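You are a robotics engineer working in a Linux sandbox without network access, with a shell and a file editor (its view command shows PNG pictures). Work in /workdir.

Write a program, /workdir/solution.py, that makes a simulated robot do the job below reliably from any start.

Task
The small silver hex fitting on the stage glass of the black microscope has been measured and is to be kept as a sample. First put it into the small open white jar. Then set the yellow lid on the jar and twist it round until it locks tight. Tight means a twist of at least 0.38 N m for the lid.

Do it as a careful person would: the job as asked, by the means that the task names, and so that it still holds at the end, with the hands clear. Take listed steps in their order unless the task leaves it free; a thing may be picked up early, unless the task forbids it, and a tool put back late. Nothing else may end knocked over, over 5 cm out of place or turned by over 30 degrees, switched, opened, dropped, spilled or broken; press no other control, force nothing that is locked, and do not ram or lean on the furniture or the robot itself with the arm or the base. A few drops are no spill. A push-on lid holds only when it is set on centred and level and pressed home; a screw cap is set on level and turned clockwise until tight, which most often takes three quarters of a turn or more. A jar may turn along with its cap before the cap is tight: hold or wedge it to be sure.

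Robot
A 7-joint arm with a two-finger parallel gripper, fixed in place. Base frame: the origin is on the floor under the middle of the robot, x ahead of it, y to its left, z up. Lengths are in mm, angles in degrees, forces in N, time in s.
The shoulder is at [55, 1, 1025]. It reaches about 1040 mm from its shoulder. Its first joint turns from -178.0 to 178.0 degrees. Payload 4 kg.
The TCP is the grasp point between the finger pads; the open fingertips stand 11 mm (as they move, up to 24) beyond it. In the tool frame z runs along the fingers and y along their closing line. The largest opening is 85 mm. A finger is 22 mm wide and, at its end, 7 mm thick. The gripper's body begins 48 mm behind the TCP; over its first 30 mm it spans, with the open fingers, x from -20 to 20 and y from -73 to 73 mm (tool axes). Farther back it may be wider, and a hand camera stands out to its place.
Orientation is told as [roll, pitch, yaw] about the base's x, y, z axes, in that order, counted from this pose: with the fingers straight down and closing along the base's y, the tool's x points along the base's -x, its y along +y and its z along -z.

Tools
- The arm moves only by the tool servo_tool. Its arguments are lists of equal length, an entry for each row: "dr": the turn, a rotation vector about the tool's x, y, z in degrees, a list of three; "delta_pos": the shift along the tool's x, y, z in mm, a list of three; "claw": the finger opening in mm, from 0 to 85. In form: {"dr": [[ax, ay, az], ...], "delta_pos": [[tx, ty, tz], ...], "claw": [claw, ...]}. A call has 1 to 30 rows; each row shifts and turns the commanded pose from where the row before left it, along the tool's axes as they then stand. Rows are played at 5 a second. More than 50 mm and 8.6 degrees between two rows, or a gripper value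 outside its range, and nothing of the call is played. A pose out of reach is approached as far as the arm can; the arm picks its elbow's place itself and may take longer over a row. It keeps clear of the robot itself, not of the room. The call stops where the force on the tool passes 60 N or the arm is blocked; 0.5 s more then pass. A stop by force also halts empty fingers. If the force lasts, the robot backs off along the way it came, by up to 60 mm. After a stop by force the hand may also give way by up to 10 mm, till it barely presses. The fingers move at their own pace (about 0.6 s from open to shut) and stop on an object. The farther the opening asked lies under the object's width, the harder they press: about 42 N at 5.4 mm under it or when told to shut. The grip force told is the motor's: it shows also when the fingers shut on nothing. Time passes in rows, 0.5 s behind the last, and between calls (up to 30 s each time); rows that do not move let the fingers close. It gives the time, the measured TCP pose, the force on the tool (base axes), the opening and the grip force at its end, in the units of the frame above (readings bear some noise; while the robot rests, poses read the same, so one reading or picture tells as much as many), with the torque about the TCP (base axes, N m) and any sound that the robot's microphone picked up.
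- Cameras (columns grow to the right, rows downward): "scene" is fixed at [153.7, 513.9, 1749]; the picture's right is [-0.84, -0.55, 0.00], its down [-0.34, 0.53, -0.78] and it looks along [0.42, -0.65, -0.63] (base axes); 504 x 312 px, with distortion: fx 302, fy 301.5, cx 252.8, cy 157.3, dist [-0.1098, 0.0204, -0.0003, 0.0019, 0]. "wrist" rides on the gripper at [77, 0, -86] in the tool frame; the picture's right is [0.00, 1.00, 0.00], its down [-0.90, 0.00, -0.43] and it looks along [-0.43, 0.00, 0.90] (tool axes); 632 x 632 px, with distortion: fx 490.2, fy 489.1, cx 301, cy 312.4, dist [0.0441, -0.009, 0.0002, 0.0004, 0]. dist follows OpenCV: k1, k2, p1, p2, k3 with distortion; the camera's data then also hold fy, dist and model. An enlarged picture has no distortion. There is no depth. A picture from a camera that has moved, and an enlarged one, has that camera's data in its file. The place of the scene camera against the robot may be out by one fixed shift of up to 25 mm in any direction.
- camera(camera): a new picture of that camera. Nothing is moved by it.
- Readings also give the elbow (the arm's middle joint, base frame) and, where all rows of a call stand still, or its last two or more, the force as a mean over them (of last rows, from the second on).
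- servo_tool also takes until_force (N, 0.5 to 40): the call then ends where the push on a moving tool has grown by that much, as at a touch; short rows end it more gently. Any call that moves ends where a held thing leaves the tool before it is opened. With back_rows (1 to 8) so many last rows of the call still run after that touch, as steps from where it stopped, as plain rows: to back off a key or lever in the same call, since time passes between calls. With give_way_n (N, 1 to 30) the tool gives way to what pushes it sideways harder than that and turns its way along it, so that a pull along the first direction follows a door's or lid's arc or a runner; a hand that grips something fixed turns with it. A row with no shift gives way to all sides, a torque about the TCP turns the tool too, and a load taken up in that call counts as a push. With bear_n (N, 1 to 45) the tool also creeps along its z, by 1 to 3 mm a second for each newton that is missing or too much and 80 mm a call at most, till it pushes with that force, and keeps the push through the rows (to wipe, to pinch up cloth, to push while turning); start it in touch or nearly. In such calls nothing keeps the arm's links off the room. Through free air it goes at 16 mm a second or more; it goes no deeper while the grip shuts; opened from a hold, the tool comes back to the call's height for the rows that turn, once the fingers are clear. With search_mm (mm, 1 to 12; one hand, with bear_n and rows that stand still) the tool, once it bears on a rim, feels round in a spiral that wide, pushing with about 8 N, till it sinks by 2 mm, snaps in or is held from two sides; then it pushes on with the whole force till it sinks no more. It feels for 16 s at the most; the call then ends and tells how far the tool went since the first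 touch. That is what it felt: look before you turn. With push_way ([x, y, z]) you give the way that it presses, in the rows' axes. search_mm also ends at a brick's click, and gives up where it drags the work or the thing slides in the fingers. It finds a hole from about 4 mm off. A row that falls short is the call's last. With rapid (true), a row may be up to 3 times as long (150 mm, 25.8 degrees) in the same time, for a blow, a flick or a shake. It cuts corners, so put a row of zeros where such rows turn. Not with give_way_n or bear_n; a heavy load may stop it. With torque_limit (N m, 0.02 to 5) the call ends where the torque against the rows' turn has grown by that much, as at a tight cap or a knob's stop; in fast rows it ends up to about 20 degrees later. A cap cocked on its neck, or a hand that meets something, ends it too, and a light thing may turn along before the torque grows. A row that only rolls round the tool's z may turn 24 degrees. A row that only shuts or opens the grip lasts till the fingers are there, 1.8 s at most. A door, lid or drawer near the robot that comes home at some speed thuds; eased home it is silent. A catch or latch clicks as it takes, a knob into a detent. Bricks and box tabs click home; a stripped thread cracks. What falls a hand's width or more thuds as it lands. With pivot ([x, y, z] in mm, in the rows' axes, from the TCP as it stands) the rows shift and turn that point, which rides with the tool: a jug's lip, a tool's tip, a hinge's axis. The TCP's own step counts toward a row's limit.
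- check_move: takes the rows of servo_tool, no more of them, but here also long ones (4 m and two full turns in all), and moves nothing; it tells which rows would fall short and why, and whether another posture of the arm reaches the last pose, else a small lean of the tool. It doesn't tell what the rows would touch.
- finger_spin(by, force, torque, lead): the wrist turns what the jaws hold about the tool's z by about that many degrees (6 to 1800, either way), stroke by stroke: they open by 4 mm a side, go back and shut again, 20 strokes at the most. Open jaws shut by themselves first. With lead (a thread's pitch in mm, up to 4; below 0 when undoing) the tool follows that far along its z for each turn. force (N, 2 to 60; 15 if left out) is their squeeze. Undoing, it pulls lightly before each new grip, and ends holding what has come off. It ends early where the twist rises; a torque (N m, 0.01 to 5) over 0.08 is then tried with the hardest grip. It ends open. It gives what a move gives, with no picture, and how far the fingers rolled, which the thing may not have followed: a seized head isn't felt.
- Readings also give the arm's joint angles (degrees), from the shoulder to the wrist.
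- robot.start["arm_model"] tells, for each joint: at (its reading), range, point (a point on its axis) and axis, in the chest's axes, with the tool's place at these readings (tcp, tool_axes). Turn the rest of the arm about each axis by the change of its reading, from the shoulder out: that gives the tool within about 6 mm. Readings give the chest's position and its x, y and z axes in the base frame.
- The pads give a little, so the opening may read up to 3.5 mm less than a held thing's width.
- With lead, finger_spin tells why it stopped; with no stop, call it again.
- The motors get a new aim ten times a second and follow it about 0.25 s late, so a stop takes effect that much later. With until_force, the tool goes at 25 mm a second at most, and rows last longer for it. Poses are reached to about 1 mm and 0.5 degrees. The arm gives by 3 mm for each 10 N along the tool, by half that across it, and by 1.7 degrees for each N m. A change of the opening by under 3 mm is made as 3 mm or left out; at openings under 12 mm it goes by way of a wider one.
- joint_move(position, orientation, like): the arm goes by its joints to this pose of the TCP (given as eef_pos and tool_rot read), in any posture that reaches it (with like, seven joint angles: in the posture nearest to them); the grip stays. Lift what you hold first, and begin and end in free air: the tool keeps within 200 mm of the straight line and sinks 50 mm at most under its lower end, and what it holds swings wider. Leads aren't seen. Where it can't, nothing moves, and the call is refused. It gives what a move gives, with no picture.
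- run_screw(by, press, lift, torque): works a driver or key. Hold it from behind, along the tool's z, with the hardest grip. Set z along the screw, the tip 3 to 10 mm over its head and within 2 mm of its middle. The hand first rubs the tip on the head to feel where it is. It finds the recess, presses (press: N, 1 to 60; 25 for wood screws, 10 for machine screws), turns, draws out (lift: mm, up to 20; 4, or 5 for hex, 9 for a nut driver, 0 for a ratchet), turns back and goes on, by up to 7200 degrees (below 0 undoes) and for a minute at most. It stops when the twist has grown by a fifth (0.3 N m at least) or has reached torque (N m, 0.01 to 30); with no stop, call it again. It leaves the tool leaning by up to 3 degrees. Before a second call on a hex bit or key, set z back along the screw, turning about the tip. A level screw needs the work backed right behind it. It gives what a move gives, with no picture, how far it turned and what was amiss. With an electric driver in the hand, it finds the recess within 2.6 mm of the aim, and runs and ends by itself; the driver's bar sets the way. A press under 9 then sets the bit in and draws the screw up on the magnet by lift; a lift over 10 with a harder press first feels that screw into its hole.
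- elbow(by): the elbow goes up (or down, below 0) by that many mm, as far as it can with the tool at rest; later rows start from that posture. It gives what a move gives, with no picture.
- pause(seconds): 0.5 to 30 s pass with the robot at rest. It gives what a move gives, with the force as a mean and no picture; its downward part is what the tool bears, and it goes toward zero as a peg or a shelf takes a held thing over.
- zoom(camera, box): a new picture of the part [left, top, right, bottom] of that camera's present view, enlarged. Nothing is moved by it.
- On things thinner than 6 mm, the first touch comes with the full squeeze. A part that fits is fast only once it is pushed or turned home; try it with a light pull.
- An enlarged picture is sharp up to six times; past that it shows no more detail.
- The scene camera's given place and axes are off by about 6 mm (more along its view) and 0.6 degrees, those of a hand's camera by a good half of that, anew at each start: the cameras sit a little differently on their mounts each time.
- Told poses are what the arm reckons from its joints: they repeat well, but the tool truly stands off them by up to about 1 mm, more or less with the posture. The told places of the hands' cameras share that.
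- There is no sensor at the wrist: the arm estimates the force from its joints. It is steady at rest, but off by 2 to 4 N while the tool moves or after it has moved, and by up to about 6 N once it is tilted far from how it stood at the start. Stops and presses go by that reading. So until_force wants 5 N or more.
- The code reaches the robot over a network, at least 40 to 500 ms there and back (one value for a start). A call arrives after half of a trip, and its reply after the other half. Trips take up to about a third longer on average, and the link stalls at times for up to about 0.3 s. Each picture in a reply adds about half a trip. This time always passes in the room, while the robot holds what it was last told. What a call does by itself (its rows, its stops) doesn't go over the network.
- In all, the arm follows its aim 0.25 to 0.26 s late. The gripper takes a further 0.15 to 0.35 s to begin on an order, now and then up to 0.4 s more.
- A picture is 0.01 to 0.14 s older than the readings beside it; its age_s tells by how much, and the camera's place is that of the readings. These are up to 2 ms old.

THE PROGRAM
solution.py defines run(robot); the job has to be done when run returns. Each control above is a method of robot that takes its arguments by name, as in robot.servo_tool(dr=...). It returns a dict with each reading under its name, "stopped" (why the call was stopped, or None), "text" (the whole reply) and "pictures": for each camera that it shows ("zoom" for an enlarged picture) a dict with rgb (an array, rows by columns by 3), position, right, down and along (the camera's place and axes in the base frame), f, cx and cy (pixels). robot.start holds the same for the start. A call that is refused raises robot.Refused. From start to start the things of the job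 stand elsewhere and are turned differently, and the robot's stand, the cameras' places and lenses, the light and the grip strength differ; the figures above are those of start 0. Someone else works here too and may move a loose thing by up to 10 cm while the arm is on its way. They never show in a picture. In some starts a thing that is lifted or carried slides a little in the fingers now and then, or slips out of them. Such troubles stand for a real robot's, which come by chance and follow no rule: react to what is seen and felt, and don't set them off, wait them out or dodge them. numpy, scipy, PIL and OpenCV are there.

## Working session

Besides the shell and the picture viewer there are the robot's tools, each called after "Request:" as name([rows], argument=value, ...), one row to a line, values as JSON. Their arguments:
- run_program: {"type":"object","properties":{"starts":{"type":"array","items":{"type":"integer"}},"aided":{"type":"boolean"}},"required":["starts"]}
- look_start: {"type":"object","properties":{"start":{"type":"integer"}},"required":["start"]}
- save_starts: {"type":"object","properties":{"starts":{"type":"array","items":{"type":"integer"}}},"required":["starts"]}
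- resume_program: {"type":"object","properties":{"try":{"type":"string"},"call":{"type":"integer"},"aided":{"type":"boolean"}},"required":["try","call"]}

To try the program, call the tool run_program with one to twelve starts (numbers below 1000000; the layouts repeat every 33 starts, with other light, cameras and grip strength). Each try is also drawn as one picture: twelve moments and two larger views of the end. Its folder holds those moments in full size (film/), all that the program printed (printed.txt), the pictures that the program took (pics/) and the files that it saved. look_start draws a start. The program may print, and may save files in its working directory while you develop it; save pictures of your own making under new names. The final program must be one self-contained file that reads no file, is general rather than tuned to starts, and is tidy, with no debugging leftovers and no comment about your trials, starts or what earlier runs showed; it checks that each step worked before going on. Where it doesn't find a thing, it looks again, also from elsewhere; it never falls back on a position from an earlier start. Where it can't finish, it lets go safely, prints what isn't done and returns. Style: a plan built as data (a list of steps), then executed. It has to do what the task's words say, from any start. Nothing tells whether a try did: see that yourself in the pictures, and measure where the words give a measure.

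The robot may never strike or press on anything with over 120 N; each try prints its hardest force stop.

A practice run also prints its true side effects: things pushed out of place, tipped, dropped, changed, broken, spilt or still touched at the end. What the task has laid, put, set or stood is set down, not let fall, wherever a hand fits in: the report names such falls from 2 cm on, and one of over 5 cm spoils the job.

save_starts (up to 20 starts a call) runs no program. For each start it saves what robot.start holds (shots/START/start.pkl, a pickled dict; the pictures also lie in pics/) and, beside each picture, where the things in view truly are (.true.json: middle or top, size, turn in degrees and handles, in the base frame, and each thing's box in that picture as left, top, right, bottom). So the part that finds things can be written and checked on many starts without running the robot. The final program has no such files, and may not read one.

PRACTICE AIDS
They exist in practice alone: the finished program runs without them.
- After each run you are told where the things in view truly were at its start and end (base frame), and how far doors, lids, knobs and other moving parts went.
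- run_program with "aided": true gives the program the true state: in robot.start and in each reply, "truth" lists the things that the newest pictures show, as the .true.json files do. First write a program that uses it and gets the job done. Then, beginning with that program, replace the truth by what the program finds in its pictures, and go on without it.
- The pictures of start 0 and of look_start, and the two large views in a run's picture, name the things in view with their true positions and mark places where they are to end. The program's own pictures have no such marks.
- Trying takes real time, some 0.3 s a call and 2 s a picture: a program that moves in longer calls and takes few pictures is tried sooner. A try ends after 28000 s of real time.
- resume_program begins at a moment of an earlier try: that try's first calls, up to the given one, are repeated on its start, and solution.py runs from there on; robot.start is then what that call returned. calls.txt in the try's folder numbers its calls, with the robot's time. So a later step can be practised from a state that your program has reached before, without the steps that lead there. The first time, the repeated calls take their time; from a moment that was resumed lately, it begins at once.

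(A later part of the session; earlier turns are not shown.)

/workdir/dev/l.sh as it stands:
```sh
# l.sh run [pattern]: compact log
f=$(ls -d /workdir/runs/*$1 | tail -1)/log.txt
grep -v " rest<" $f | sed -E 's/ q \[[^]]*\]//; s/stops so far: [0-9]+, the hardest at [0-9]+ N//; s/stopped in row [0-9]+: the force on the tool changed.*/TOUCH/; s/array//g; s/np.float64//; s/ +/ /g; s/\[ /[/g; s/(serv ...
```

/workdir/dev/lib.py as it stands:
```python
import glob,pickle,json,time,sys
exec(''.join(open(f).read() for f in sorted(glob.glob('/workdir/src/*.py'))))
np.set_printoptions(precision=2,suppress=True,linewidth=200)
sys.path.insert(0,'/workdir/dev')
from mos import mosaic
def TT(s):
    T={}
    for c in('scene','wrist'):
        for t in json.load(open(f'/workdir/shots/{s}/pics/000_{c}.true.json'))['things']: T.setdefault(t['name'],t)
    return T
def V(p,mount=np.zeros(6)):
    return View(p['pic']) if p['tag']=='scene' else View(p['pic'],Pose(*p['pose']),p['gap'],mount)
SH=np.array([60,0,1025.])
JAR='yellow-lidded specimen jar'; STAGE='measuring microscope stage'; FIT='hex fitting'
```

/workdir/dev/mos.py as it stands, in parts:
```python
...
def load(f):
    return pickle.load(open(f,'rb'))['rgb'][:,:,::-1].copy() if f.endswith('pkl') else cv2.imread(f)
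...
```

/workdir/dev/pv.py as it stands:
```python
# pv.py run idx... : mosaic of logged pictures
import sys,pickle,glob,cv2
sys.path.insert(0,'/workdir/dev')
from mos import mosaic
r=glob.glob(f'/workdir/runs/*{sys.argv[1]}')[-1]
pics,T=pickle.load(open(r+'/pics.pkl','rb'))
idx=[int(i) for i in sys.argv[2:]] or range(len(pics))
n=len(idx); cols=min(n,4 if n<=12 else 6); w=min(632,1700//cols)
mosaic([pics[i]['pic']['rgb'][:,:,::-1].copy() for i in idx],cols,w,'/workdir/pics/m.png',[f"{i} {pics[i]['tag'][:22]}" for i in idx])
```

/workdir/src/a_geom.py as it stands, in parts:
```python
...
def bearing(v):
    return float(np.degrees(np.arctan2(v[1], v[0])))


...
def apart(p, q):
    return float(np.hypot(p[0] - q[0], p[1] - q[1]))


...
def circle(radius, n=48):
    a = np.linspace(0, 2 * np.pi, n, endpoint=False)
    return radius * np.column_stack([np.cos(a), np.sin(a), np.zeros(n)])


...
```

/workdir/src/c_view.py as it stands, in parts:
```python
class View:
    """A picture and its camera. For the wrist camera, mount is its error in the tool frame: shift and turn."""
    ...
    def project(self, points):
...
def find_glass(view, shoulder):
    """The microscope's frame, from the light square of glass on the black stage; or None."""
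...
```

```bash
cd /workdir && cat dev/mos.py | head -20; cat > dev/v6.py <<'E'
exec(open('/workdir/dev/lib.py').read())
from PIL import Image
ims=[];sites=pickle.load(open('/workdir/dev/sites2.pkl','rb'))
print(type(sites), list(sites.items())[0] if isinstance(sites,dict) else sites[0])
for s in range(33):
    st=pickle.load(open(f'/workdir/shots/{s}/start.pkl','rb')); v=View(st['pictures']['scene'])
    g=find_glass(v,SH); T=TT(s)
    f=T[FIT]['centre']
    print(s, None if g is None else (g.origin[:2].round(), round(g.yaw)), np.round(v.debug,2), 'fit',np.round(f[:2]), 'az',round(bearing(np.array(f)-SH)), 'd',None if g is None else round(apart(g.origin,f)))
    im=st['pictures']['scene']['rgb'].copy()
    P=np.array([(-50,185,z) for z in range(800,1700,50)],float)
    if (((P-v.position)@v.axes)[:,2]>50).all():
        pp=v.project(P)
        if ((pp>0)&(pp<(504,312))).all(1).sum()>3:
            for u,w in pp: cv2.circle(im,(int(u),int(w)),2,(255,0,0),-1)
            ims.append(im)
print(len(ims))
while len(ims)%3: ims.append(ims[0]*0)
Image.fromarray(np.vstack([np.hstack(ims[i:i+3]) for i in range(0,min(12,len(ims)),3)])).save('/workdir/pics/m.png')
E
python dev/v6.py
```

```text
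import sys,cv2,numpy as np,pickle
def load(f):
    return pickle.load(open(f,'rb'))['rgb'][:,:,::-1].copy() if f.endswith('pkl') else cv2.imread(f)
def mosaic(ims,cols,w,out,labels=None):
    ims=[cv2.resize(i,(w,int(i.shape[0]*w/i.shape[1])),interpolation=cv2.INTER_AREA if i.shape[1]>w else cv2.INTER_CUBIC) for i in ims]
    h=max(i.shape[0] for i in ims)
    ims=[cv2.copyMakeBorder(i,0,h-i.shape[0],0,0,0) for i in ims]
    if labels:
        for i,l in zip(ims,labels): cv2.putText(i,str(l),(3,14),0,.45,(0,0,255),1)
    while len(ims)%cols: ims.append(np.zeros_like(ims[0]))
    cv2.imwrite(out,np.vstack([np.hstack(ims[i:i+cols]) for i in range(0,len(ims),cols)]))
if __name__=='__main__':
    out,cols,w=sys.argv[1],int(sys.argv[2]),int(sys.argv[3])
    mosaic([load(f) for f in sys.argv[4:]],cols,w,out,[f.split('/')[-1] for f in sys.argv[4:]])
<class 'dict'> (0, (array([ 690., -201.,    0.]), 0))
0 None [0.55 0.31] fit [ 668. -235.] az -21 d None
1 None [0.53 0.28] fit [609. 312.] az 30 d None
2 None [0.55 0.29] fit [ 328. -718.] az -70 d None
3 (array([ 595., -150.]), 0) [0.57 0.36 0.09 0.38] fit [ 629. -194.] az -19 d 56
4 None [0.17 0.35] fit [ 743. -209.] az -17 d None
5 (array([ 727., -279.]), 1) [0.49 0.38 0.15 0.5 ] fit [ 706. -202.] az -17 d 80
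6 None [0.22 0.24] fit [ 681. -208.] az -19 d None
7 None [0.21 0.41] fit [639.  37.] az 4 d None
8 None [0.3  0.25] fit [ 710. -298.] az -25 d None
9 (array([ 684., -230.]), 0) [0.41 0.42 0.18 0.57] fit [ 633. -252.] az -24 d 55
10 None [-0.02  0.04] fit [ 686. -268.] az -23 d None
11 None [0.11 0.34] fit [ 595. -196.] az -20 d None
12 (array([697.,  68.]), 0) [0.44 0.47 0.31 0.54] fit [705.  17.] az 2 d 52
13 None [0.55 0.26] fit [ 693. -195.] az -17 d None
14 None [0.1  0.37] fit [ 589. -322.] az -31 d None
15 (array([ 739., -238.]), 0) [0.62 0.55 0.19 0.43] fit [ 728. -202.] az -17 d 38
16 (array([ 750., -253.]), -1) [0.52 0.49 0.18 0.5 ] fit [ 776. -229.] az -18 d 36
17 (array([ 316., -653.]), -45) [0.42 0.41 0.2  0.5 ] fit [ 363. -659.] az -65 d 48
18 None [0.52 0.32] fit [ 762. -266.] az -21 d None
19 (array([ 446., -739.]), -44) [0.52 0.56 0.35 0.21] fit [ 473. -764.] az -62 d 37
20 (array([793.,  15.]), 45) [0.37 0.52 0.16 0.49] fit [754.  35.] az 3 d 43
21 (array([674., 159.]), 46) [0.29 0.44 0.19 0.51] fit [705. 197.] az 17 d 50
22 (array([470., 514.]), 89) [0.44 0.35 0.49 0.22] fit [507. 450.] az 45 d 73
23 None [0.23 0.37] fit [ 736. -191.] az -16 d None
24 None [-0.02  0.01] fit [ 676. -247.] az -22 d None
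25 (array([ 303., -717.]), -45) [0.47 0.54 0.47 0.19] fit [ 342. -761.] az -70 d 59
26 None [-0.04  0.03] fit [ 724. -268.] az -22 d None
27 (array([ 701., -266.]), 0) [0.48 0.55 0.18 0.55] fit [ 664. -303.] az -27 d 53
28 None [0.21 0.37] fit [ 703. -147.] az -13 d None
29 None [0.29 0.27] fit [768.  40.] az 3 d None
30 (array([ 690., -261.]), 0) [0.44 0.41 0.18 0.39] fit [ 704. -258.] az -22 d 15
31 None [0.02 0.32] fit [ 620. -166.] az -17 d None
32 None [0.25 0.37] fit [ 642. -228.] az -21 d None
25
```

View /workdir/pics/m.png

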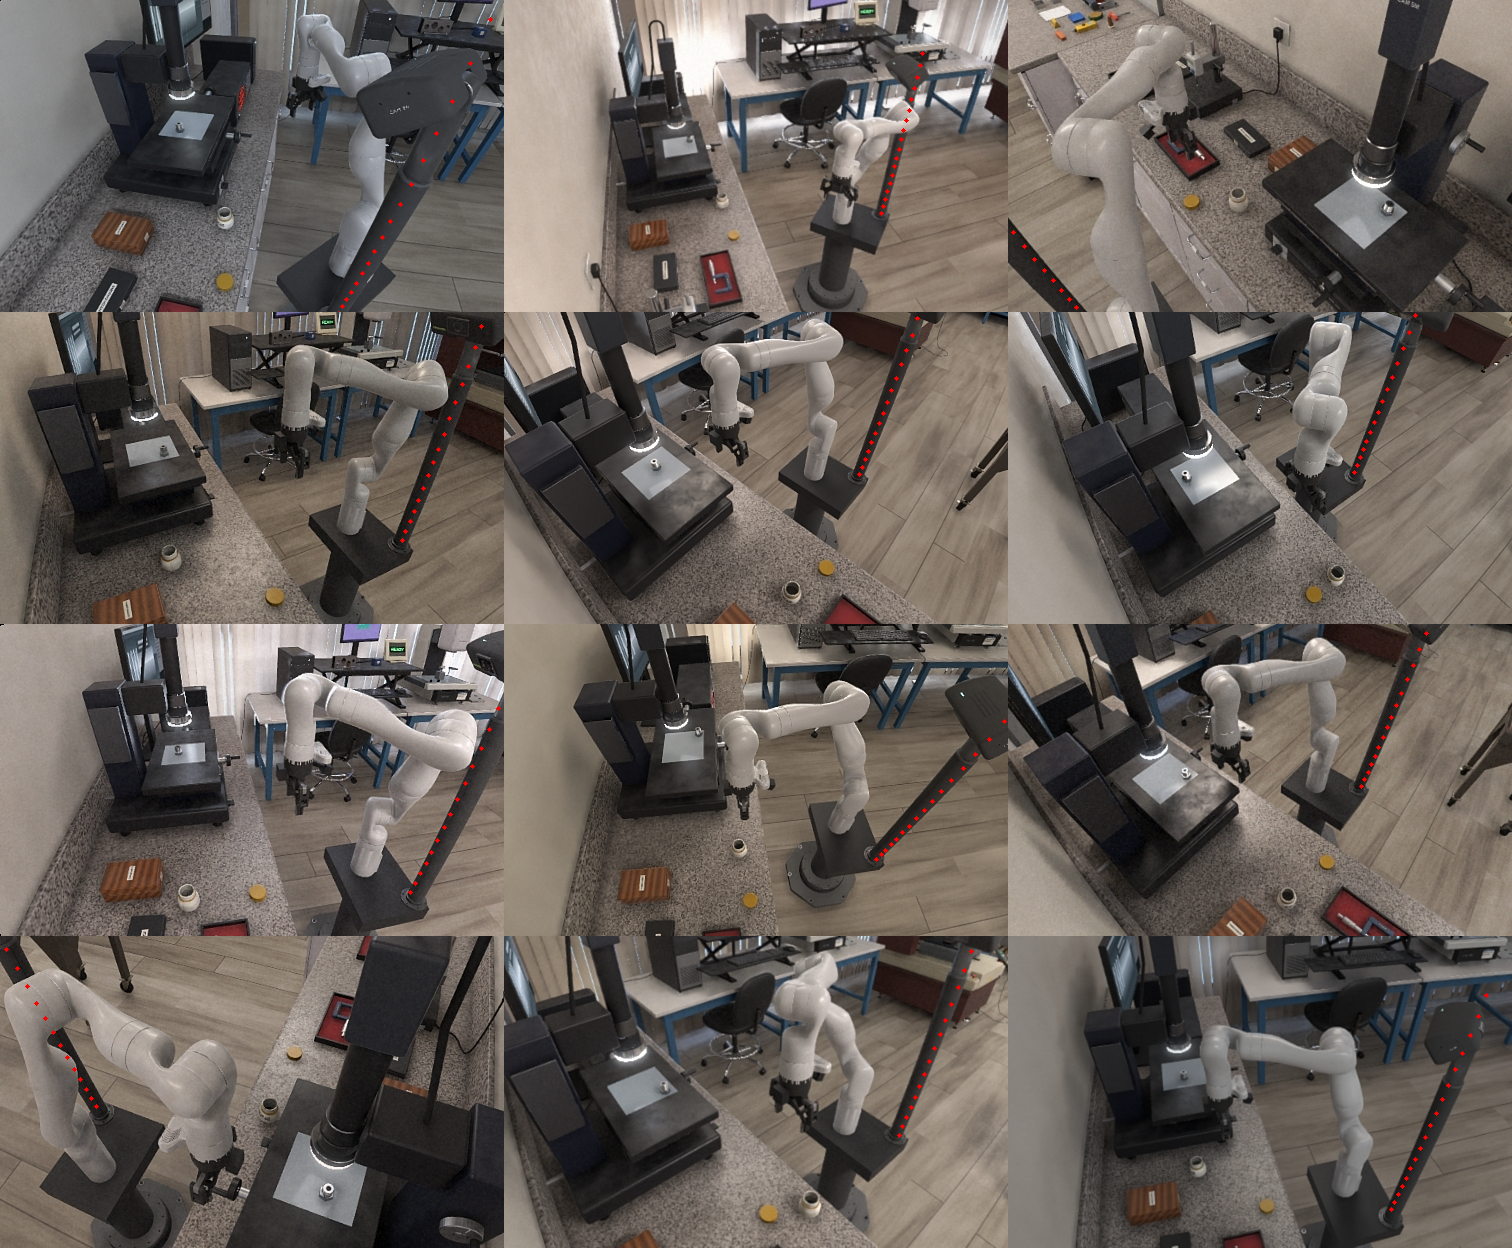

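```bash
cd /workdir && echo == 4; sh dev/l.sh 065_start4 "." 190 | sed -n '/STEP make room/,$p' | head -64
```

```text
== 4
STEP make room round the jar call 22
23 t56 grip<take_jar<move_jar [597.4 68.6 1085.8] h-110.5 t10.0 r-0.1 F [-0.4 0.6 1.4] Tz 0.07 g 60.0 0.0 
24 t61 swing<go<take_jar [697.1 188.1 1219.9] h-54.5 t69.7 r-0.2 F [2.9 -1.5 -2.4] Tz -0.24 g 60.4 0.0 
25 t63 swing<go<take_jar [697.7 188.1 1045.9] h-54.8 t70.2 r0.2 F [2.6 -1.7 -0.1] Tz -0.14 g 60.0 0.0 
27 PIC 7 take_jar<move_jar<make_room<action fit[743, -209, 1155]y-68t0 jar[738, 131, 943]y-35t0 lid[550, 256, 921]y-90t0
 find_jar [736.6 132.5 972. ] [1.04, 0.8] 0.0s
28 t67 move<take_jar<move_jar [697.5 187.9 994.7] h-54.7 t70.0 r-0.1 F [1.9 -0.7 -0.2] Tz -0.05 g 60.0 0.1 
30 PIC 8 take_jar<move_jar<make_room<action fit[743, -209, 1155]y-68t0 jar[738, 131, 943]y-35t0 lid[550, 256, 921]y-90t0
 find_jar [737. 131.9 972. ] [0.65, 0.77] 0.0s
31 t72 move<settle<take_jar [729.3 142.3 974.7] h-54.7 t70.0 r-0.2 F [1.4 0.3 -0.6] Tz -0.13 g 60.0 0.0 
32 t74 grip<take<take_jar [729.3 142.6 975.3] h-54.7 t70.0 r-0.2 F [1.3 -0.3 -1.4] Tz -0.12 g 40.7 20.5 
33 t77 move<bring_jar<move_jar [638.5 142.6 993.6] h-54.1 t70.1 r-0.1 F [3.4 -1.4 -2. ] Tz -0.22 g 30.0 0.1 stopped in row 9: the held thing left the tool; the commanded pose is now the meas
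make room round the jar: the arm did not get there (stopped in row 9: the held thing left the tool; the commanded pose is now the measured one)
34 t78 let_go [638.8 142.7 993.8] h-54.3 t70.0 r-0.0 F [2.9 -1.3 -1.6] Tz -0.1 g 0.0 15.7 
35 t80 grip<release<let_go [638.8 142.7 993.8] h-54.3 t70.0 r-0.0 F [2.9 -1.3 -1.8] Tz -0.08 g 14.1 0.1 
36 t83 let_go [610.7 180.7 1020.9] h-54.3 t70.0 r-0.0 F [2.3 -1.8 -1.6] Tz -0.11 g 14.1 0.1 
STEP put the fitting into the jar call 36
37 t85 grip<look_down_on_jar<bottle_fitting [610.9 180.5 1020.7] h-54.3 t70.0 r-0.0 F [2.2 -1.7 -1.5] Tz -0.11 g 62.3 0.1 
38 t87 swing<go<look_down_on_jar [610.8 180.5 1220.3] h-54.3 t70.0 r0.0 F [2.5 -0.9 -3.1] Tz -0.24 g 62.3 0.0 
39 t93 swing<go<look_down_on_jar [602.7 122. 1030.1] h12.8 t0.1 r-0.1 F [0.7 0.6 0.1] Tz 0.0 g 62.3 0.1 
41 PIC 9 look_down_on_jar<bottle_fitting<action fit[743, -209, 1155]y-68t0 jar[676, 130, 943]y-40t0 lid[550, 256, 921]y-90t0
 find_jar None [0.12, 0.09] 0.0s
 find_jar [676.3 129.5 972. ] [0.61, 0.75] 0.1s
42 t96 swing<go<look_down_on_jar [632.6 120.6 1029.9] h11.8 t0.1 r-0.1 F [-0.4 0.4 0. ] Tz 0.05 g 62.3 0.1 
44 PIC 10 look_down_on_jar<bottle_fitting<action fit[743, -209, 1155]y-68t0 jar[676, 130, 943]y-40t0 lid[550, 256, 921]y-90t0
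 find_jar [675.4 130. 972. ] [1.35, 0.76] 0.0s
 jar_is_filled False [0.23, 698.0] 0.0s
45 t99 grip<find_fitting<take_fitting [632.5 120.6 1029.9] h11.8 t0.1 r0.0 F [-0.6 0.5 -0.2] Tz 0.04 g 85.1 0.0 
46 t105 swing<go<views [556.4 -67.7 1249.6] h-45.3 t64.9 r-0.1 F [3.4 -0.6 -1.7] Tz -0.26 g 85.1 0.1 
47 t107 swing<go<views [646.3 -159.7 1249.6] h-45.4 t64.8 r-0.0 F [2.3 0.1 -2.4] Tz -0.16 g 85.1 0.1 
49 PIC 11 views<find_fitting<take_fitting<bottle_fitting<action fit[743, -209, 1155]y-68t0 jar[676, 130, 943]y-40t0
 find_glass (([738.1, -250.7, 0. ]), (0.1)) [0.64, 0.6, 0.22, 0.51] 0.5s
 find_standing_fitting (([742.7, -208.2, 1140. ]), 'axis', ([0., 0.])) [0.21] 1.1s
50 t112 grip<take_fitting<bottle_fitting [646.2 -159.2 1249.8] h-45.3 t64.9 r-0.1 F [2.2 0.1 -2.3] Tz -0.15 g 45.2 0.1 
51 t114 swing<go<take_fitting [686.8 -75.7 1204.8] h-66.9 t60.1 r0.0 F [1.8 -1.7 0.2] Tz -0.08 g 45.2 0.1 
52 t116 move<take_fitting<bottle_fitting [717.8 -151.6 1180.5] h-67.0 t60.1 r0.0 F [1.6 0.4 -1.2] Tz -0.25 g 45.2 0.2 
54 PIC 12 take_fitting<bottle_fitting<action fit[743, -209, 1155]y-68t0 jar[676, 130, 943]y-40t0
 find_standing_fitting (([742.7, -208.2, 1140. ]), 'axis', ([0., 0.])) [0.27] 0.1s
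55 t120 move<settle<take_fitting [737.5 -196.5 1174.5] h-67.0 t59.6 r0.2 F [1.3 0.8 -0.7] Tz -0.29 g 45.2 0.0 
56 t122 grip<take<take_fitting [737.4 -196.1 1174.9] h-67.0 t59.7 r0.2 F [1.3 0.5 -0.7] Tz -0.3 g 20.5 21.1 
58 PIC 13 take_fitting<bottle_fitting<action fit[743, -209, 1155]y-68t0 jar[676, 130, 943]y-40t0
 find_standing_fitting (([741.9, -208. , 1140. ]), 'axis', ([0., 0.])) [0.33] 0.1s
59 t125 move<take_fitting<bottle_fitting [737.8 -196.4 1186.8] h-67.0 t59.6 r0.2 F [2.6 -0.1 -2.7] Tz -0.38 g 20.1 21.0 
61 PIC 14 take_fitting<bottle_fitting<action fit[743, -209, 1167]y-73t0 jar[676, 130, 943]y-40t0
 find_held_fitting (([742.7, -209.3, 1146.6]), 'axis', ([0. , -0.1])) [0.31] 0.4s
62 t128 move<bottle_fitting<action [709.8 -131.2 1198.7] h-66.9 t59.6 r0.2 F [2.4 -0.8 -1.8] Tz -0.29 g 20.1 21.0 
63 t133 move<bottle_fitting<action [594.8 191.9 1027.4] h-37.0 t59.9 r-0.1 F [1.6 -0.9 -2.3] Tz 0.1 g 20.1 21.1 
65 PIC 15 bottle_fitting<action fit[606, 183, 1007]y-47t0 jar[676, 130, 943]y-40t0 lid[550, 256, 921]y-90t0
 find_held_fitting (([606.4, 182.8, 986.6]), 'axis', ([-0.2, -0.1])) [0.31] 0.4s
 find_jar [674.6 130.2 972. ] [0.8, 0.77] 0.0s
66 t136 move<bottle_fitting<action [663.8 139.4 1024.5] h-37.3 t59.7 r0.2 F [2.2 -0.8 -2.8] Tz -0.06 g 20.1 20.6 
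68 PIC 16 bottle_fitting<action fit[674, 131, 1005]y-47t0 jar[676, 130, 943]y-40t0 lid[550, 256, 921]y-90t0
 find_held_fitting (([673.5, 131.1, 986.7]), 'axis', ([-0.1, -0.1])) [0.34] 0.4s
69 t139 move<settle<bottle_fitting [664. 138.7 1014.4] h-37.2 t59.8 r0.2 F [3.2 -1.1 -3. ] Tz -0.05 g 20.1 20.6 
 jar_shows True [0.68] 0.0s
70 t144 feel<bottle_fitting<action [664.9 137.8 987.4] h-37.3 t59.9 r0.0 F [2.4 -0.5 -2.1] Tz 0.17 g 20.1 20.7 TOUCH
71 t145 bottle_fitting<action [665.1 138.2 987.1] h-37.3 t60.4 r0.1 F [1.4 -1.7 7.9] Tz 0.1 g 20.1 20.8 
72 t152 grip<bottle_fitting<action [665.4 138.8 989.6] h-37.3 t60.6 r-0.0 F [2. -0.4 1.2] Tz 0.03 g 34.6 0.0 
73 t154 move<bottle_fitting<action [665.9 137.5 1049.2] h-37.3 t59.8 r0.5 F [1.1 -0.9 -3.1] Tz -0.03 g 33.4 0.0 
put the fitting into the jar: the arm did not get there (out of reach)
74 t156 let_go [665.9 137.6 1048.8] h-37.3 t59.9 r0.5 F [1. -0.9 -3. ] Tz -0.02 g 33.4 0.0 
75 t158 grip<release<let_go [665.6 137.7 1048.5] h-37.3 t59.9 r0.5 F [1.1 -1. -2.7] Tz -0.03 g 51.3 0.1 
76 t160 let_go [631.1 163.9 1084.7] h-37.2 t59.9 r0.4 F [3.3 -2. -2.8] Tz -0.05 g 47.9 0.0 
STEP put the fitting into the jar call 76
```

```bash
cd /workdir && grep -E "^(70|71|72|73) " runs/065_start4/log.txt | cut -c1-330; sed -n 70,74p runs/065_start4/calls.txt; sh dev/l.sh 065_start4 "." 190 | sed -n '/call 76/,$p' | head -14;  python dev/pv.py 065_start4 16 17 18
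```

```text
70 t144 servo feel<bottle_fitting<action [664.9 137.8 987.4] h-37.3 t59.9 r0.0 F [ 2.4 -0.5 -2.1] Tz 0.17 g 20.1 20.7 q [  34   39   -6   94   78   62 -125] stopped in row 17: the force on the tool changed by as much as was asked; the commanded pose now lies on the row's line, as far al
71 t145 servo bottle_fitting<action [665.1 138.2 987.1] h-37.3 t60.4 r0.1 F [ 1.4 -1.7  7.9] Tz 0.1 g 20.1 20.8 q [  34   39   -5   94   78   63 -125] 
72 t152 servo grip<bottle_fitting<action [665.4 138.8 989.6] h-37.3 t60.6 r-0.0 F [ 2.  -0.4  1.2] Tz 0.03 g 34.6 0.0 q [  34   39   -5   94   78   63 -126] 
73 t154 servo move<bottle_fitting<action [ 665.9  137.5 1049.2] h-37.3 t59.8 r0.5 F [ 1.1 -0.9 -3.1] Tz -0.03 g 33.4 0.0 q [  33   34   -7   89   73   65 -115] 
70 143.6 s servo_tool
71 145.4 s servo_tool
72 152.0 s servo_tool
73 154.2 s servo_tool
74 156.0 s servo_tool
STEP put the fitting into the jar call 76
77 t162 grip<look_down_on_jar<bottle_fitting [631.2 163.6 1084.3] h-37.3 t59.9 r0.5 F [3.3 -2. -2.8] Tz -0.05 g 61.9 0.0 
78 t164 swing<go<look_down_on_jar [631.4 163.8 1220.6] h-37.5 t59.7 r0.5 F [2.2 -1.9 -2.6] Tz 0.0 g 61.9 0.0 
79 t170 swing<go<look_down_on_jar [630.5 120.8 1029.8] h11.9 t0.1 r-0.1 F [0.4 1. -0.3] Tz 0.12 g 61.9 0.1 
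81 PIC 17 look_down_on_jar<bottle_fitting<action fit[600, 195, 931]y-123t91 jar[592, 200, 941]y-127t92 lid[550, 256, 921]y-90t0
 find_jar None [0.02, 0.11] 0.0s
 find_jar None [0.33, 0.24] 0.1s
82 t174 swing<go<views [644.7 137.6 1121.4] h-12.9 t24.9 r-0.1 F [1. 0.1 -2.5] Tz -0.01 g 61.9 0.0 
84 PIC 18 views<search_counter<spot_jar<look_down_on_jar<bottle_fitting<action fit[600, 195, 931]y-123t91 jar[592, 200, 941]y-127t92 lid[550, 256, 921]y-90t0
 find_jar None [0.3, 0.08] 0.3s
85 t178 swing<go<views [622.5 149.2 1066. ] h-10.1 t15.0 r0.2 F [0.9 0.1 1. ] Tz 0.18 g 61.9 0.0 
87 PIC 19 views<search_counter<spot_jar<look_down_on_jar<bottle_fitting<action fit[600, 195, 931]y-123t91 jar[592, 200, 941]y-127t92 lid[550, 256, 921]y-90t0
 find_jar None [0.2, 0.14] 0.3s
88 t182 swing<go<views [596.9 364.3 1062.8] h7.9 t25.1 r0.0 F [1.1 -0.9 -2. ] Tz 0.11 g 61.9 0.1 
```

View /workdir/pics/m.png

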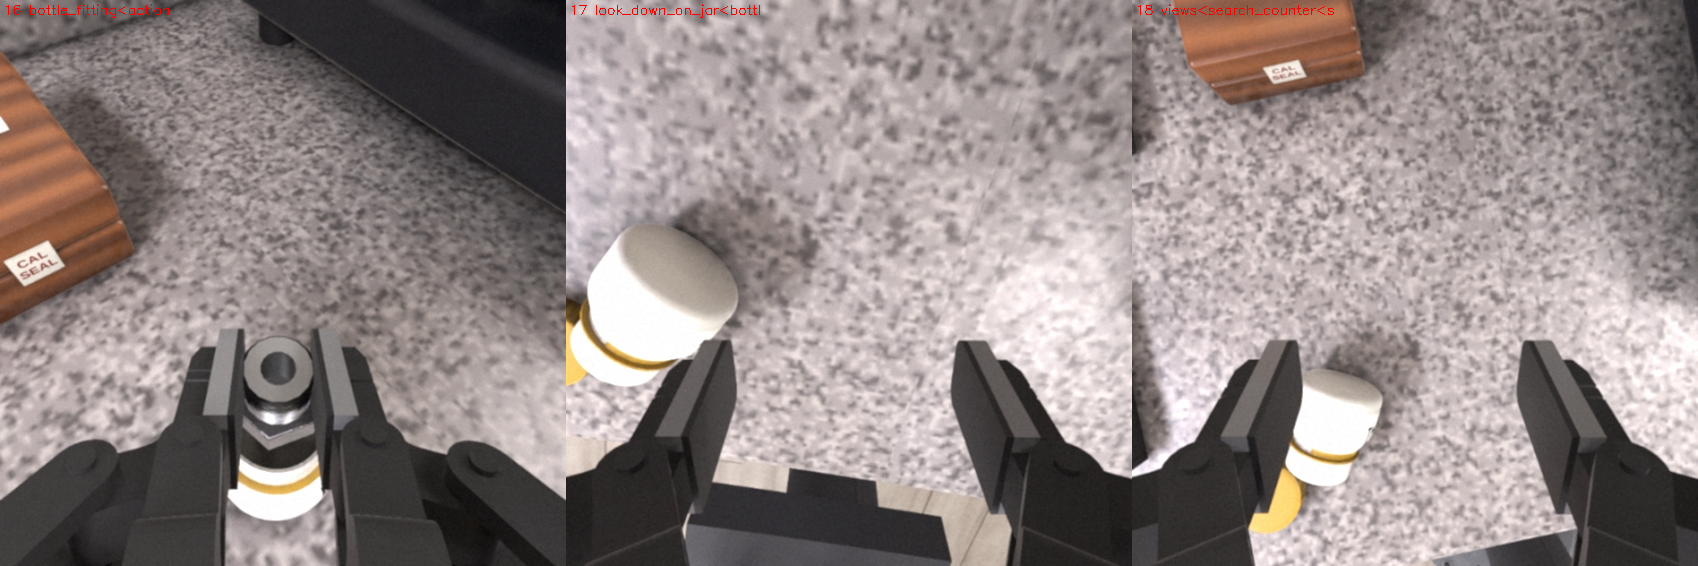

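```bash
cd /workdir && grep -n "LIFT" dev/src_v2/a_geom.py dev/src_v1/*.py | head -5; sh dev/l.sh 065_start5 "." 170 | sed -n '/STEP make room/,$p' | grep -v "swing<go" | head -84 | cut -c1-150
```

```text
dev/src_v2/a_geom.py:37:JAR_GRIP_Z, LIFT = COUNTER_Z + 56.5, 18.0
dev/src_v1/a_geom.py:36:SIDE_GRIP_Z, SIDE_TILT, LIFT = COUNTER_Z + 56.5, 70.0, 20.0
dev/src_v1/d_job.py:215:            yield cost, [drawn_back(pose, 60, 60), drawn_back(pose, 60), shifted(pose, UP * LIFT), pose]
dev/src_v1/d_job.py:239:        self.arm.move(shifted(self.arm.pose, UP * LIFT), shifted(pose, UP * LIFT), shifted(pose, UP * 4), step=20)
STEP make room round the jar call 22
23 t52 grip<take_jar<move_jar [598.3 70.1 1086.1] h-110.3 t10.0 r0.2 F [-0.1 1.9 -0.7] Tz -0.02 g 60.0 0.0 
27 PIC 7 take_jar<move_jar<make_room<action fit[706, -202, 1155]y80t0 jar[769, 34, 943]y45t0 lid[550, 256, 921]y-90t0
 find_jar [768.7 34.4 972. ] [1.02, 0.8] 0.0s
28 t63 move<take_jar<move_jar [734.3 94.7 995.2] h-60.1 t69.6 r-0.1 F [-2.7 1.1 -0.6] Tz 0.58 g 60.0 0.0 
30 PIC 8 take_jar<move_jar<make_room<action fit[706, -202, 1155]y80t0 jar[769, 34, 943]y45t0 lid[550, 256, 921]y-90t0
 find_jar [768.6 35.2 972. ] [0.61, 0.8] 0.0s
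31 t67 move<settle<take_jar [762. 46.7 975.3] h-60.2 t70.0 r0.0 F [-2.9 2.8 0.3] Tz 0.48 g 60.0 0.1 
32 t69 grip<take<take_jar [762.2 46.7 975.6] h-60.3 t70.0 r-0.0 F [-2.7 2.2 -0.1] Tz 0.49 g 39.9 22.9 
33 t73 move<bring_jar<move_jar [614.6 95. 979.1] h-60.2 t70.1 r-0.0 F [-1.1 2.2 1.9] Tz 0.23 g 39.9 22.7 
34 t74 feel<set_jar_down<move_jar [614.6 95.1 975.5] h-60.4 t70.2 r0.0 F [-3.2 3.1 -0.3] Tz 0.42 g 39.9 22.6 TOUCH
35 t76 grip<release<set_jar_down [614.6 95.1 975.5] h-60.3 t70.2 r0.0 F [-3.3 3.2 -1.1] Tz 0.42 g 60.4 0.0 
36 t77 move<set_jar_down<move_jar [586.8 143.5 995.8] h-60.3 t70.2 r0.0 F [-1. 2. -0.1] Tz 0.14 g 60.4 0.0 
38 PIC 9 set_jar_down<move_jar<make_room<action fit[706, -202, 1155]y80t0 jar[622, 82, 943]y45t0 lid[550, 256, 921]y-90t0
 find_jar [621.2 83.4 972. ] [0.8, 0.8] 0.0s
39 t79 move<set_jar_down<move_jar [586.4 143.9 1046.1] h-60.4 t70.1 r0.1 F [-2.2 2.5 1.1] Tz 0.18 g 60.4 0.1 
STEP put the fitting into the jar call 39
40 t80 grip<look_down_on_jar<bottle_fitting [586.5 143.9 1045.6] h-60.3 t70.2 r0.0 F [-2.2 2.1 1. ] Tz 0.2 g 60.4 0.1 
44 PIC 10 look_down_on_jar<bottle_fitting<action fit[706, -202, 1155]y80t0 jar[581, -9, 943]y66t0 lid[550, 256, 921]y-90t0
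 find_jar None [0.03, 0.09] 0.0s
 find_jar [580.7 -7.8 972. ] [0.98, 0.77] 0.1s
put the fitting into the jar: there is no clear way for the arm
45 t91 let_go [576.6 76.6 1030.2] h8.4 t0.2 r0.2 F [-2.7 -1.7 0.1] Tz 0.12 g 63.1 0.0 
46 t92 grip<release<let_go [576.6 76.6 1030.3] h8.4 t0.2 r0.2 F [-2.7 -1.6 0.2] Tz 0.12 g 77.1 0.0 
47 t95 let_go [576.6 77. 1089.9] h8.4 t0.2 r0.2 F [-0.1 -0.4 2.7] Tz -0.12 g 77.1 0.0 
STEP make room round the jar call 47
48 t97 grip<take_jar<move_jar [576.5 77. 1090.1] h8.4 t0.2 r0.2 F [-0.1 -0.5 2.7] Tz -0.14 g 60.4 0.1 
52 PIC 11 take_jar<move_jar<make_room<action fit[706, -202, 1155]y80t0 jar[581, -9, 943]y66t0 lid[550, 256, 921]y-90t0
 find_jar [580.3 -8.2 972. ] [1.28, 0.8] 0.0s
53 t110 move<take_jar<move_jar [546.1 52.3 996.2] h-60.3 t69.9 r-0.3 F [-1.4 4.8 -1.3] Tz 0.21 g 60.4 0.1 
55 PIC 12 take_jar<move_jar<make_room<action fit[706, -202, 1155]y80t0 jar[581, -9, 943]y66t0 lid[550, 256, 921]y-90t0
 find_jar [580.3 -8.1 972. ] [0.84, 0.8] 0.0s
56 t114 move<settle<take_jar [574.4 3.4 974.7] h-60.0 t69.9 r-0.1 F [-3. 3.2 0.1] Tz 0.34 g 60.4 0.2 
57 t116 grip<take<take_jar [574.2 3.9 974.7] h-60.0 t69.9 r-0.1 F [-3.9 2.4 1.1] Tz 0.44 g 41.0 23.6 
58 t119 move<bring_jar<move_jar [539.8 70.3 979.2] h-60.0 t70.1 r0.3 F [-1.7 2.9 0.4] Tz 0.24 g 41.0 22.9 
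59 t120 feel<set_jar_down<move_jar [539.8 70.2 975.1] h-60.0 t70.0 r0.2 F [-5.1 4. 0.6] Tz 0.54 g 41.0 22.8 TOUCH
60 t121 unload<release<set_jar_down [538.1 71.4 975. ] h-60.0 t70.1 r0.2 F [-5.2 1.6 -0.6] Tz 0.75 g 41.0 22.6 
61 t123 grip<release<set_jar_down [538.2 71.4 975. ] h-60.0 t70.0 r0.2 F [-5.1 1.5 -1. ] Tz 0.76 g 60.4 0.0 
62 t124 move<set_jar_down<move_jar [509.4 121.2 995.4] h-60.0 t70.0 r0.3 F [-2.5 2. -1. ] Tz 0.22 g 60.4 0.0 
64 PIC 13 set_jar_down<move_jar<make_room<action fit[706, -202, 1155]y80t0 jar[545, 58, 943]y66t0 lid[550, 256, 921]y-90t0
 find_jar [544.3 59.3 972. ] [0.79, 0.8] 0.0s
65 t126 move<set_jar_down<move_jar [509.5 120.7 1045.5] h-60.0 t69.9 r0.2 F [-4.5 3.2 0.3] Tz 0.38 g 60.4 0.0 
STEP put the fitting into the jar call 65
66 t127 grip<look_down_on_jar<bottle_fitting [509.7 120.6 1045. ] h-60.0 t70.0 r0.2 F [-4.7 3.4 0. ] Tz 0.37 g 60.4 0.1 
70 PIC 14 look_down_on_jar<bottle_fitting<action fit[706, -202, 1155]y80t0 jar[545, 58, 943]y66t0 lid[550, 256, 921]y-90t0
 find_jar [544.3 59.4 972. ] [1.26, 0.78] 0.0s
 jar_is_filled False [0.11, 771.0] 0.0s
71 t140 grip<find_fitting<take_fitting [499.2 53.8 1030.5] h6.9 t0.0 r0.0 F [0.7 -0.2 0.3] Tz 0.06 g 85.1 0.0 
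75 PIC 15 views<find_fitting<take_fitting<bottle_fitting<action fit[706, -202, 1155]y80t0 jar[545, 58, 943]y66t0
 find_glass (([738.3, -251.4, 0. ]), (-0.0)) [0.66, 0.6, 0.21, 0.54] 0.5s
 find_standing_fitting (([705.4, -201.3, 1140. ]), 'axis', ([0., 0.])) [0.3] 1.1s
76 t151 grip<take_fitting<bottle_fitting [642.7 -157.6 1249.3] h-45.5 t65.0 r-0.0 F [-3. 3.7 1.2] Tz 0.02 g 45.2 0.1 
78 t155 move<take_fitting<bottle_fitting [681.5 -144.2 1180. ] h-67.6 t59.8 r0.2 F [-2.3 3.4 0.5] Tz 0.35 g 45.2 0.0 
80 PIC 16 take_fitting<bottle_fitting<action fit[706, -202, 1155]y80t0 jar[545, 58, 943]y66t0
 find_standing_fitting (([705.9, -201.9, 1140. ]), 'axis', ([0., 0.])) [0.31] 0.1s
81 t159 move<settle<take_fitting [701.3 -190. 1175.2] h-67.5 t59.9 r0.1 F [-4. 1.3 -0.1] Tz 0.59 g 45.2 0.0 
82 t161 grip<take<take_fitting [701.1 -189.9 1176. ] h-67.1 t60.1 r-0.2 F [-4.3 2.5 2.3] Tz 0.54 g 20.5 22.5 
84 PIC 17 take_fitting<bottle_fitting<action fit[706, -202, 1155]y80t0 jar[545, 58, 943]y66t0
 find_standing_fitting (([706.4, -201.4, 1140. ]), 'axis', ([0., 0.])) [0.35] 0.1s
85 t163 move<take_fitting<bottle_fitting [700.8 -189.5 1187.2] h-67.0 t60.1 r-0.1 F [-2.3 1.5 0.8] Tz 0.14 g 20.5 23.2 
87 PIC 18 take_fitting<bottle_fitting<action fit[706, -201, 1167]y80t0 jar[545, 58, 943]y66t0
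 find_held_fitting (([706.5, -201.4, 1148.7]), 'axis', ([0., 0.])) [0.31] 0.3s
88 t166 move<bottle_fitting<action [673. -125.5 1199.9] h-67.2 t60.1 r-0.2 F [-0.7 1.9 0.1] Tz 0.11 g 20.1 22.5 
89 t170 move<bottle_fitting<action [481.1 141.3 1027.3] h-52.3 t60.1 r0.1 F [-3.7 3.4 0.3] Tz 0.39 g 19.8 22.6 
91 PIC 19 bottle_fitting<action fit[489, 131, 1001]y83t2 jar[545, 58, 943]y66t0 lid[550, 256, 921]y-90t0
 find_held_fitting (([489.9, 130. , 978.1]), 'axis', ([0.3, 0.1])) [0.28] 0.3s
 find_jar [544.1 59.3 972. ] [0.94, 0.8] 0.0s
92 t173 move<bottle_fitting<action [535.2 69.4 1033.4] h-52.3 t60.0 r0.1 F [-3.7 2.9 -0.7] Tz 0.22 g 19.8 23.3 
94 PIC 20 bottle_fitting<action fit[543, 60, 1006]y83t2 jar[545, 58, 943]y66t0 lid[550, 256, 921]y-90t0
 find_held_fitting (([543.8, 59.1, 984.4]), 'axis', ([0.3, 0.1])) [0.32] 0.3s
95 t175 move<settle<bottle_fitting [535.3 70.1 1024.9] h-52.3 t60.4 r-0.6 F [-3. 2.7 0.6] Tz 0.3 g 19.8 23.0 
 jar_shows True [0.71] 0.0s
96 t179 feel<bottle_fitting<action [535.8 69.4 991.3] h-52.3 t60.3 r-0.5 F [-1.9 2.2 -2.8] Tz 0.29 g 19.8 22.6 
97 t180 move<bottle_fitting<action [535.8 69.5 1028.8] h-52.4 t60.2 r-0.6 F [-4. 2.6 -0.9] Tz 0.11 g 19.8 23.2 
98 t182 move<bottle_fitting<action [504.3 155. 1028. ] h-67.3 t60.2 r0.0 F [-1.6 2.2 0.4] Tz 0.29 g 19.8 22.7 
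100 PIC 21 bottle_fitting<action fit[509, 143, 1001]y68t2 jar[545, 58, 943]y66t0 lid[550, 256, 921]y-90t0
 find_held_fitting (([509.6, 143.2, 982.4]), 'axis', ([0.2, 0.2])) [0.29] 0.3s
 find_jar [544.5 59. 972. ] [0.99, 0.79] 0.0s
101 t185 move<bottle_fitting<action [539.5 69.8 1029.3] h-67.2 t60.2 r0.0 F [-1. 2.7 -0.9] Tz 0.22 g 19.8 22.6 
103 PIC 22 bottle_fitting<action fit[544, 58, 998]y67t3 jar[545, 58, 943]y66t0 lid[550, 256, 921]y-90t0
 find_held_fitting (([544.5, 58.8, 981.8]), 'axis', ([0.2, 0.2])) [0.29] 0.3s
104 t187 move<settle<bottle_fitting [539.2 69.9 1023.4] h-67.3 t59.9 r-0.4 F [-4.1 4.3 -1. ] Tz 0.53 g 19.8 22.8 
 jar_shows True [0.76] 0.0s
105 t191 feel<bottle_fitting<action [539.1 70.4 990.3] h-67.2 t59.8 r-0.4 F [-2.7 3.8 1.9] Tz 0.4 g 19.8 22.6 
```

```bash
cd /workdir && sh dev/l.sh 065_start5 "." 170 | sed -n '/^105 /,$p' | grep -v "swing<go" | grep -E "PIC|put the|grip<|feel|let_go|find_st|find_held" | head -40 | cut -c1-165; echo; sh dev/l.sh 065_start3 "." 170 | sed -n '/STEP put/,$p' | head -24
```

```text
105 t191 feel<bottle_fitting<action [539.1 70.4 990.3] h-67.2 t59.8 r-0.4 F [-2.7 3.8 1.9] Tz 0.4 g 19.8 22.6 
109 PIC 23 bottle_fitting<action fit[509, 141, 997]y67t3 jar[545, 58, 943]y66t0 lid[550, 256, 921]y-90t0
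 find_held_fitting (([509.6, 140.1, 974.2]), 'axis', ([0.3, 0.5])) [0.29] 0.4s
112 PIC 24 bottle_fitting<action fit[544, 60, 1007]y67t3 jar[545, 58, 943]y66t0 lid[550, 256, 921]y-90t0
 find_held_fitting (([544.7, 59.8, 986.4]), 'axis', ([-0.4, 0. ])) [0.27] 0.4s
114 t204 feel<bottle_fitting<action [538.9 70.3 993.9] h-67.2 t59.9 r-0.3 F [-2.7 1.9 1.6] Tz 0.43 g 19.8 22.8 
118 PIC 25 bottle_fitting<action fit[509, 142, 994]y67t3 jar[545, 58, 943]y66t0 lid[550, 256, 921]y-90t0
 find_held_fitting (([509.8, 142. , 972.6]), 'axis', ([0.4, -0.1])) [0.24] 0.3s
121 PIC 26 bottle_fitting<action fit[544, 60, 1006]y67t4 jar[545, 58, 943]y66t0 lid[550, 256, 921]y-90t0
 find_held_fitting (([544.2, 59.2, 984.8]), 'axis', ([-0.1, 0.2])) [0.25] 0.3s
123 t215 feel<bottle_fitting<action [538.1 71.1 997.4] h-67.2 t60.3 r-0.2 F [-2.4 2.7 -0.9] Tz 0.45 g 19.8 23.0 
put the fitting into the jar: the fitting does not go into the jar's mouth
125 t218 let_go [538. 71.2 1028.2] h-67.1 t60.3 r-0.3 F [-1.1 3.1 0.1] Tz 0.21 g 19.8 22.6 
127 t219 move<carry<let_go [612.9 154.3 1045.3] h-67.5 t60.0 r-0.0 F [-2.2 1.7 -1.5] Tz 0.28 g 0.0 19.1 stopped in row 4: the held thing left the tool; the commanded
128 t226 feel<let_go [612.9 153.9 985.8] h-67.5 t60.1 r-0.0 F [-2.6 1.1 -0.1] Tz 0.62 g 0.0 18.6 
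129 t229 feel<let_go [613.5 153.8 960.8] h-67.5 t60.1 r-0.0 F [-0.6 2.3 0.2] Tz 0.31 g 0.0 18.2 
130 t230 grip<release<let_go [613.6 153.8 960.8] h-67.5 t60.1 r-0.0 F [-0.7 2.2 0.2] Tz 0.32 g 14.1 0.1 
131 t233 let_go [596.2 193.5 995.3] h-67.5 t60.0 r-0.0 F [-2.2 3.5 0.1] Tz 0.2 g 14.1 0.0 
STEP put the fitting into the jar call 131
132 t235 grip<look_down_on_jar<bottle_fitting [596.4 193.5 995.1] h-67.5 t60.0 r-0.0 F [-3.9 0.8 -0.1] Tz 0.51 g 62.3 0.1 
136 PIC 27 look_down_on_jar<bottle_fitting<action fit[648, 12, 926]y-17t99 jar[545, 58, 943]y66t0 lid[550, 256, 921]y-90t0
137 t247 grip<find_fitting<take_fitting [499.1 53.6 1030.2] h6.9 t0.2 r0.2 F [0.1 -0.5 2.1] Tz 0.24 g 85.1 0.0 
141 PIC 28 views<find_fitting<take_fitting<bottle_fitting<action fit[648, 12, 926]y-17t99 jar[545, 58, 943]y66t0
 find_standing_fitting None [0.11] 1.1s
 find_standing_fitting (([599.4, -182.1, 1140. ]), 'axis', ([0., 0.])) [0.27] 3.1s
142 t261 grip<take_fitting<bottle_fitting [645.5 -157.3 1249.4] h-45.4 t64.9 r-0.0 F [-3.7 4.1 0.6] Tz 0.16 g 45.2 0.0 
146 PIC 29 take_fitting<bottle_fitting<action fit[648, 12, 926]y-17t99 jar[545, 58, 943]y66t0
 find_standing_fitting (([587.8, -196.9, 1140. ]), 'axis', ([0., 0.])) [0.21] 0.1s
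148 t272 grip<take<take_fitting [582.8 -184.8 1175.6] h-68.9 t60.2 r0.1 F [-1.2 2.2 0. ] Tz 0.3 g 0.0 19.3 
put the fitting into the jar: the fingers did not shut on the fitting
149 t273 let_go [582.8 -184.8 1175.6] h-68.9 t60.2 r0.1 F [-1.1 2.4 0.1] Tz 0.28 g 0.0 18.2 
150 t274 grip<release<let_go [582.8 -184.7 1175.6] h-68.9 t60.2 r0.1 F [-1.1 2.3 0.1] Tz 0.25 g 14.1 0.0 
151 t277 let_go [567.5 -143.9 1210.4] h-68.8 t60.2 r0.1 F [-1.8 2.9 0. ] Tz 0.04 g 14.1 0.1 
STEP put the fitting into the jar call 151
152 t279 grip<look_down_on_jar<bottle_fitting [567.5 -143.8 1210.4] h-68.9 t60.2 r0.1 F [-2. 2.8 0.1] Tz 0.05 g 62.3 0.1 
155 PIC 30 look_down_on_jar<bottle_fitting<action fit[648, 12, 926]y-17t99 jar[545, 58, 943]y66t0 lid[550, 256, 921]y-90t0
156 t287 grip<find_fitting<take_fitting [499.6 54.1 1030.4] h7.0 t0.1 r0.0 F [-0.4 0.3 2.1] Tz -0.04 g 85.1 0.1 
160 PIC 31 views<find_fitting<take_fitting<bottle_fitting<action fit[648, 12, 926]y-17t99 jar[545, 58, 943]y66t0
 find_standing_fitting None [0.11] 1.1s
 find_standing_fitting (([599.4, -181.5, 1140. ]), 'axis', ([0., 0.])) [0.28] 3.5s

STEP put the fitting into the jar call 22
23 t50 grip<look_down_on_jar<bottle_fitting [474.2 230. 1104.3] h-79.1 t9.9 r0.3 F [0.1 0.3 -0.5] Tz 0.03 g 62.0 0.0 
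24 t57 swing<go<look_down_on_jar [432.5 160.2 1030.3] h23.3 t0.2 r0.1 F [-0.1 1. -1.4] Tz 0.15 g 62.0 0.1 
26 PIC 7 look_down_on_jar<bottle_fitting<action fit[629, -194, 1155]y86t0 jar[566, 185, 943]y127t0 lid[367, 270, 921]y-90t0
 find_jar None [0.02, 0.09] 0.0s
 find_jar None [0.22, 0.11] 0.1s
27 t61 swing<go<views [469.1 177.9 1124.5] h-1.9 t14.9 r-0.2 F [-0.2 -2.4 -1.7] Tz -0.09 g 62.0 0.1 
29 PIC 8 views<search_counter<spot_jar<look_down_on_jar<bottle_fitting<action fit[629, -194, 1155]y86t0 jar[566, 185, 943]y127t0 lid[367, 270, 921]y-90t0
 find_jar None [0.2, 0.13] 0.2s
30 t64 swing<go<views [466.1 248.1 1065.8] h6.2 t15.2 r0.0 F [-0.2 -0.6 1.1] Tz 0.18 g 62.0 0.0 
32 PIC 9 views<search_counter<spot_jar<look_down_on_jar<bottle_fitting<action fit[629, -194, 1155]y86t0 jar[566, 185, 943]y127t0 lid[367, 270, 921]y-90t0
 find_jar [564.7 185. 972. ] [0.43, 0.8] 0.3s
33 t68 swing<go<look_down_on_jar [522.7 169.8 1030. ] h20.3 t0.0 r0.0 F [-1.3 0. 0.9] Tz 0.05 g 62.0 0.0 
35 PIC 10 look_down_on_jar<bottle_fitting<action fit[629, -194, 1155]y86t0 jar[566, 185, 943]y127t0 lid[367, 270, 921]y-90t0
 find_jar [565.4 185.7 972. ] [1.01, 0.79] 0.0s
 jar_is_filled False [0.32, 723.0] 0.0s
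36 t70 grip<find_fitting<take_fitting [522.7 170. 1029.9] h20.3 t0.0 r0.0 F [-1.5 -0.2 0.5] Tz 0.05 g 85.2 0.1 
put the fitting into the jar: the fitting is not to be seen
37 t72 let_go [522.7 170. 1029.9] h20.3 t0.0 r0.0 F [-1.3 -0.1 0.6] Tz 0.05 g 85.2 0.0 
38 t75 let_go [522.5 169.3 1090. ] h20.3 t0.0 r0.0 F [0.1 -1. -2.9] Tz -0.1 g 85.2 0.0 
STEP put the fitting into the jar call 38
39 t76 grip<look_down_on_jar<bottle_fitting [522.5 169.3 1089.9] h20.3 t0.0 r0.0 F [0.3 -0.8 -2.9] Tz -0.1 g 62.0 0.0 
40 t78 swing<go<look_down_on_jar [523.1 169.7 1030.3] h20.3 t0.0 r0.0 F [0.1 -0.2 -0.3] Tz 0.03 g 62.4 0.0 
42 PIC 11 look_down_on_jar<bottle_fitting<action fit[629, -194, 1155]y86t0 jar[566, 185, 943]y127t0 lid[367, 270, 921]y-90t0
```

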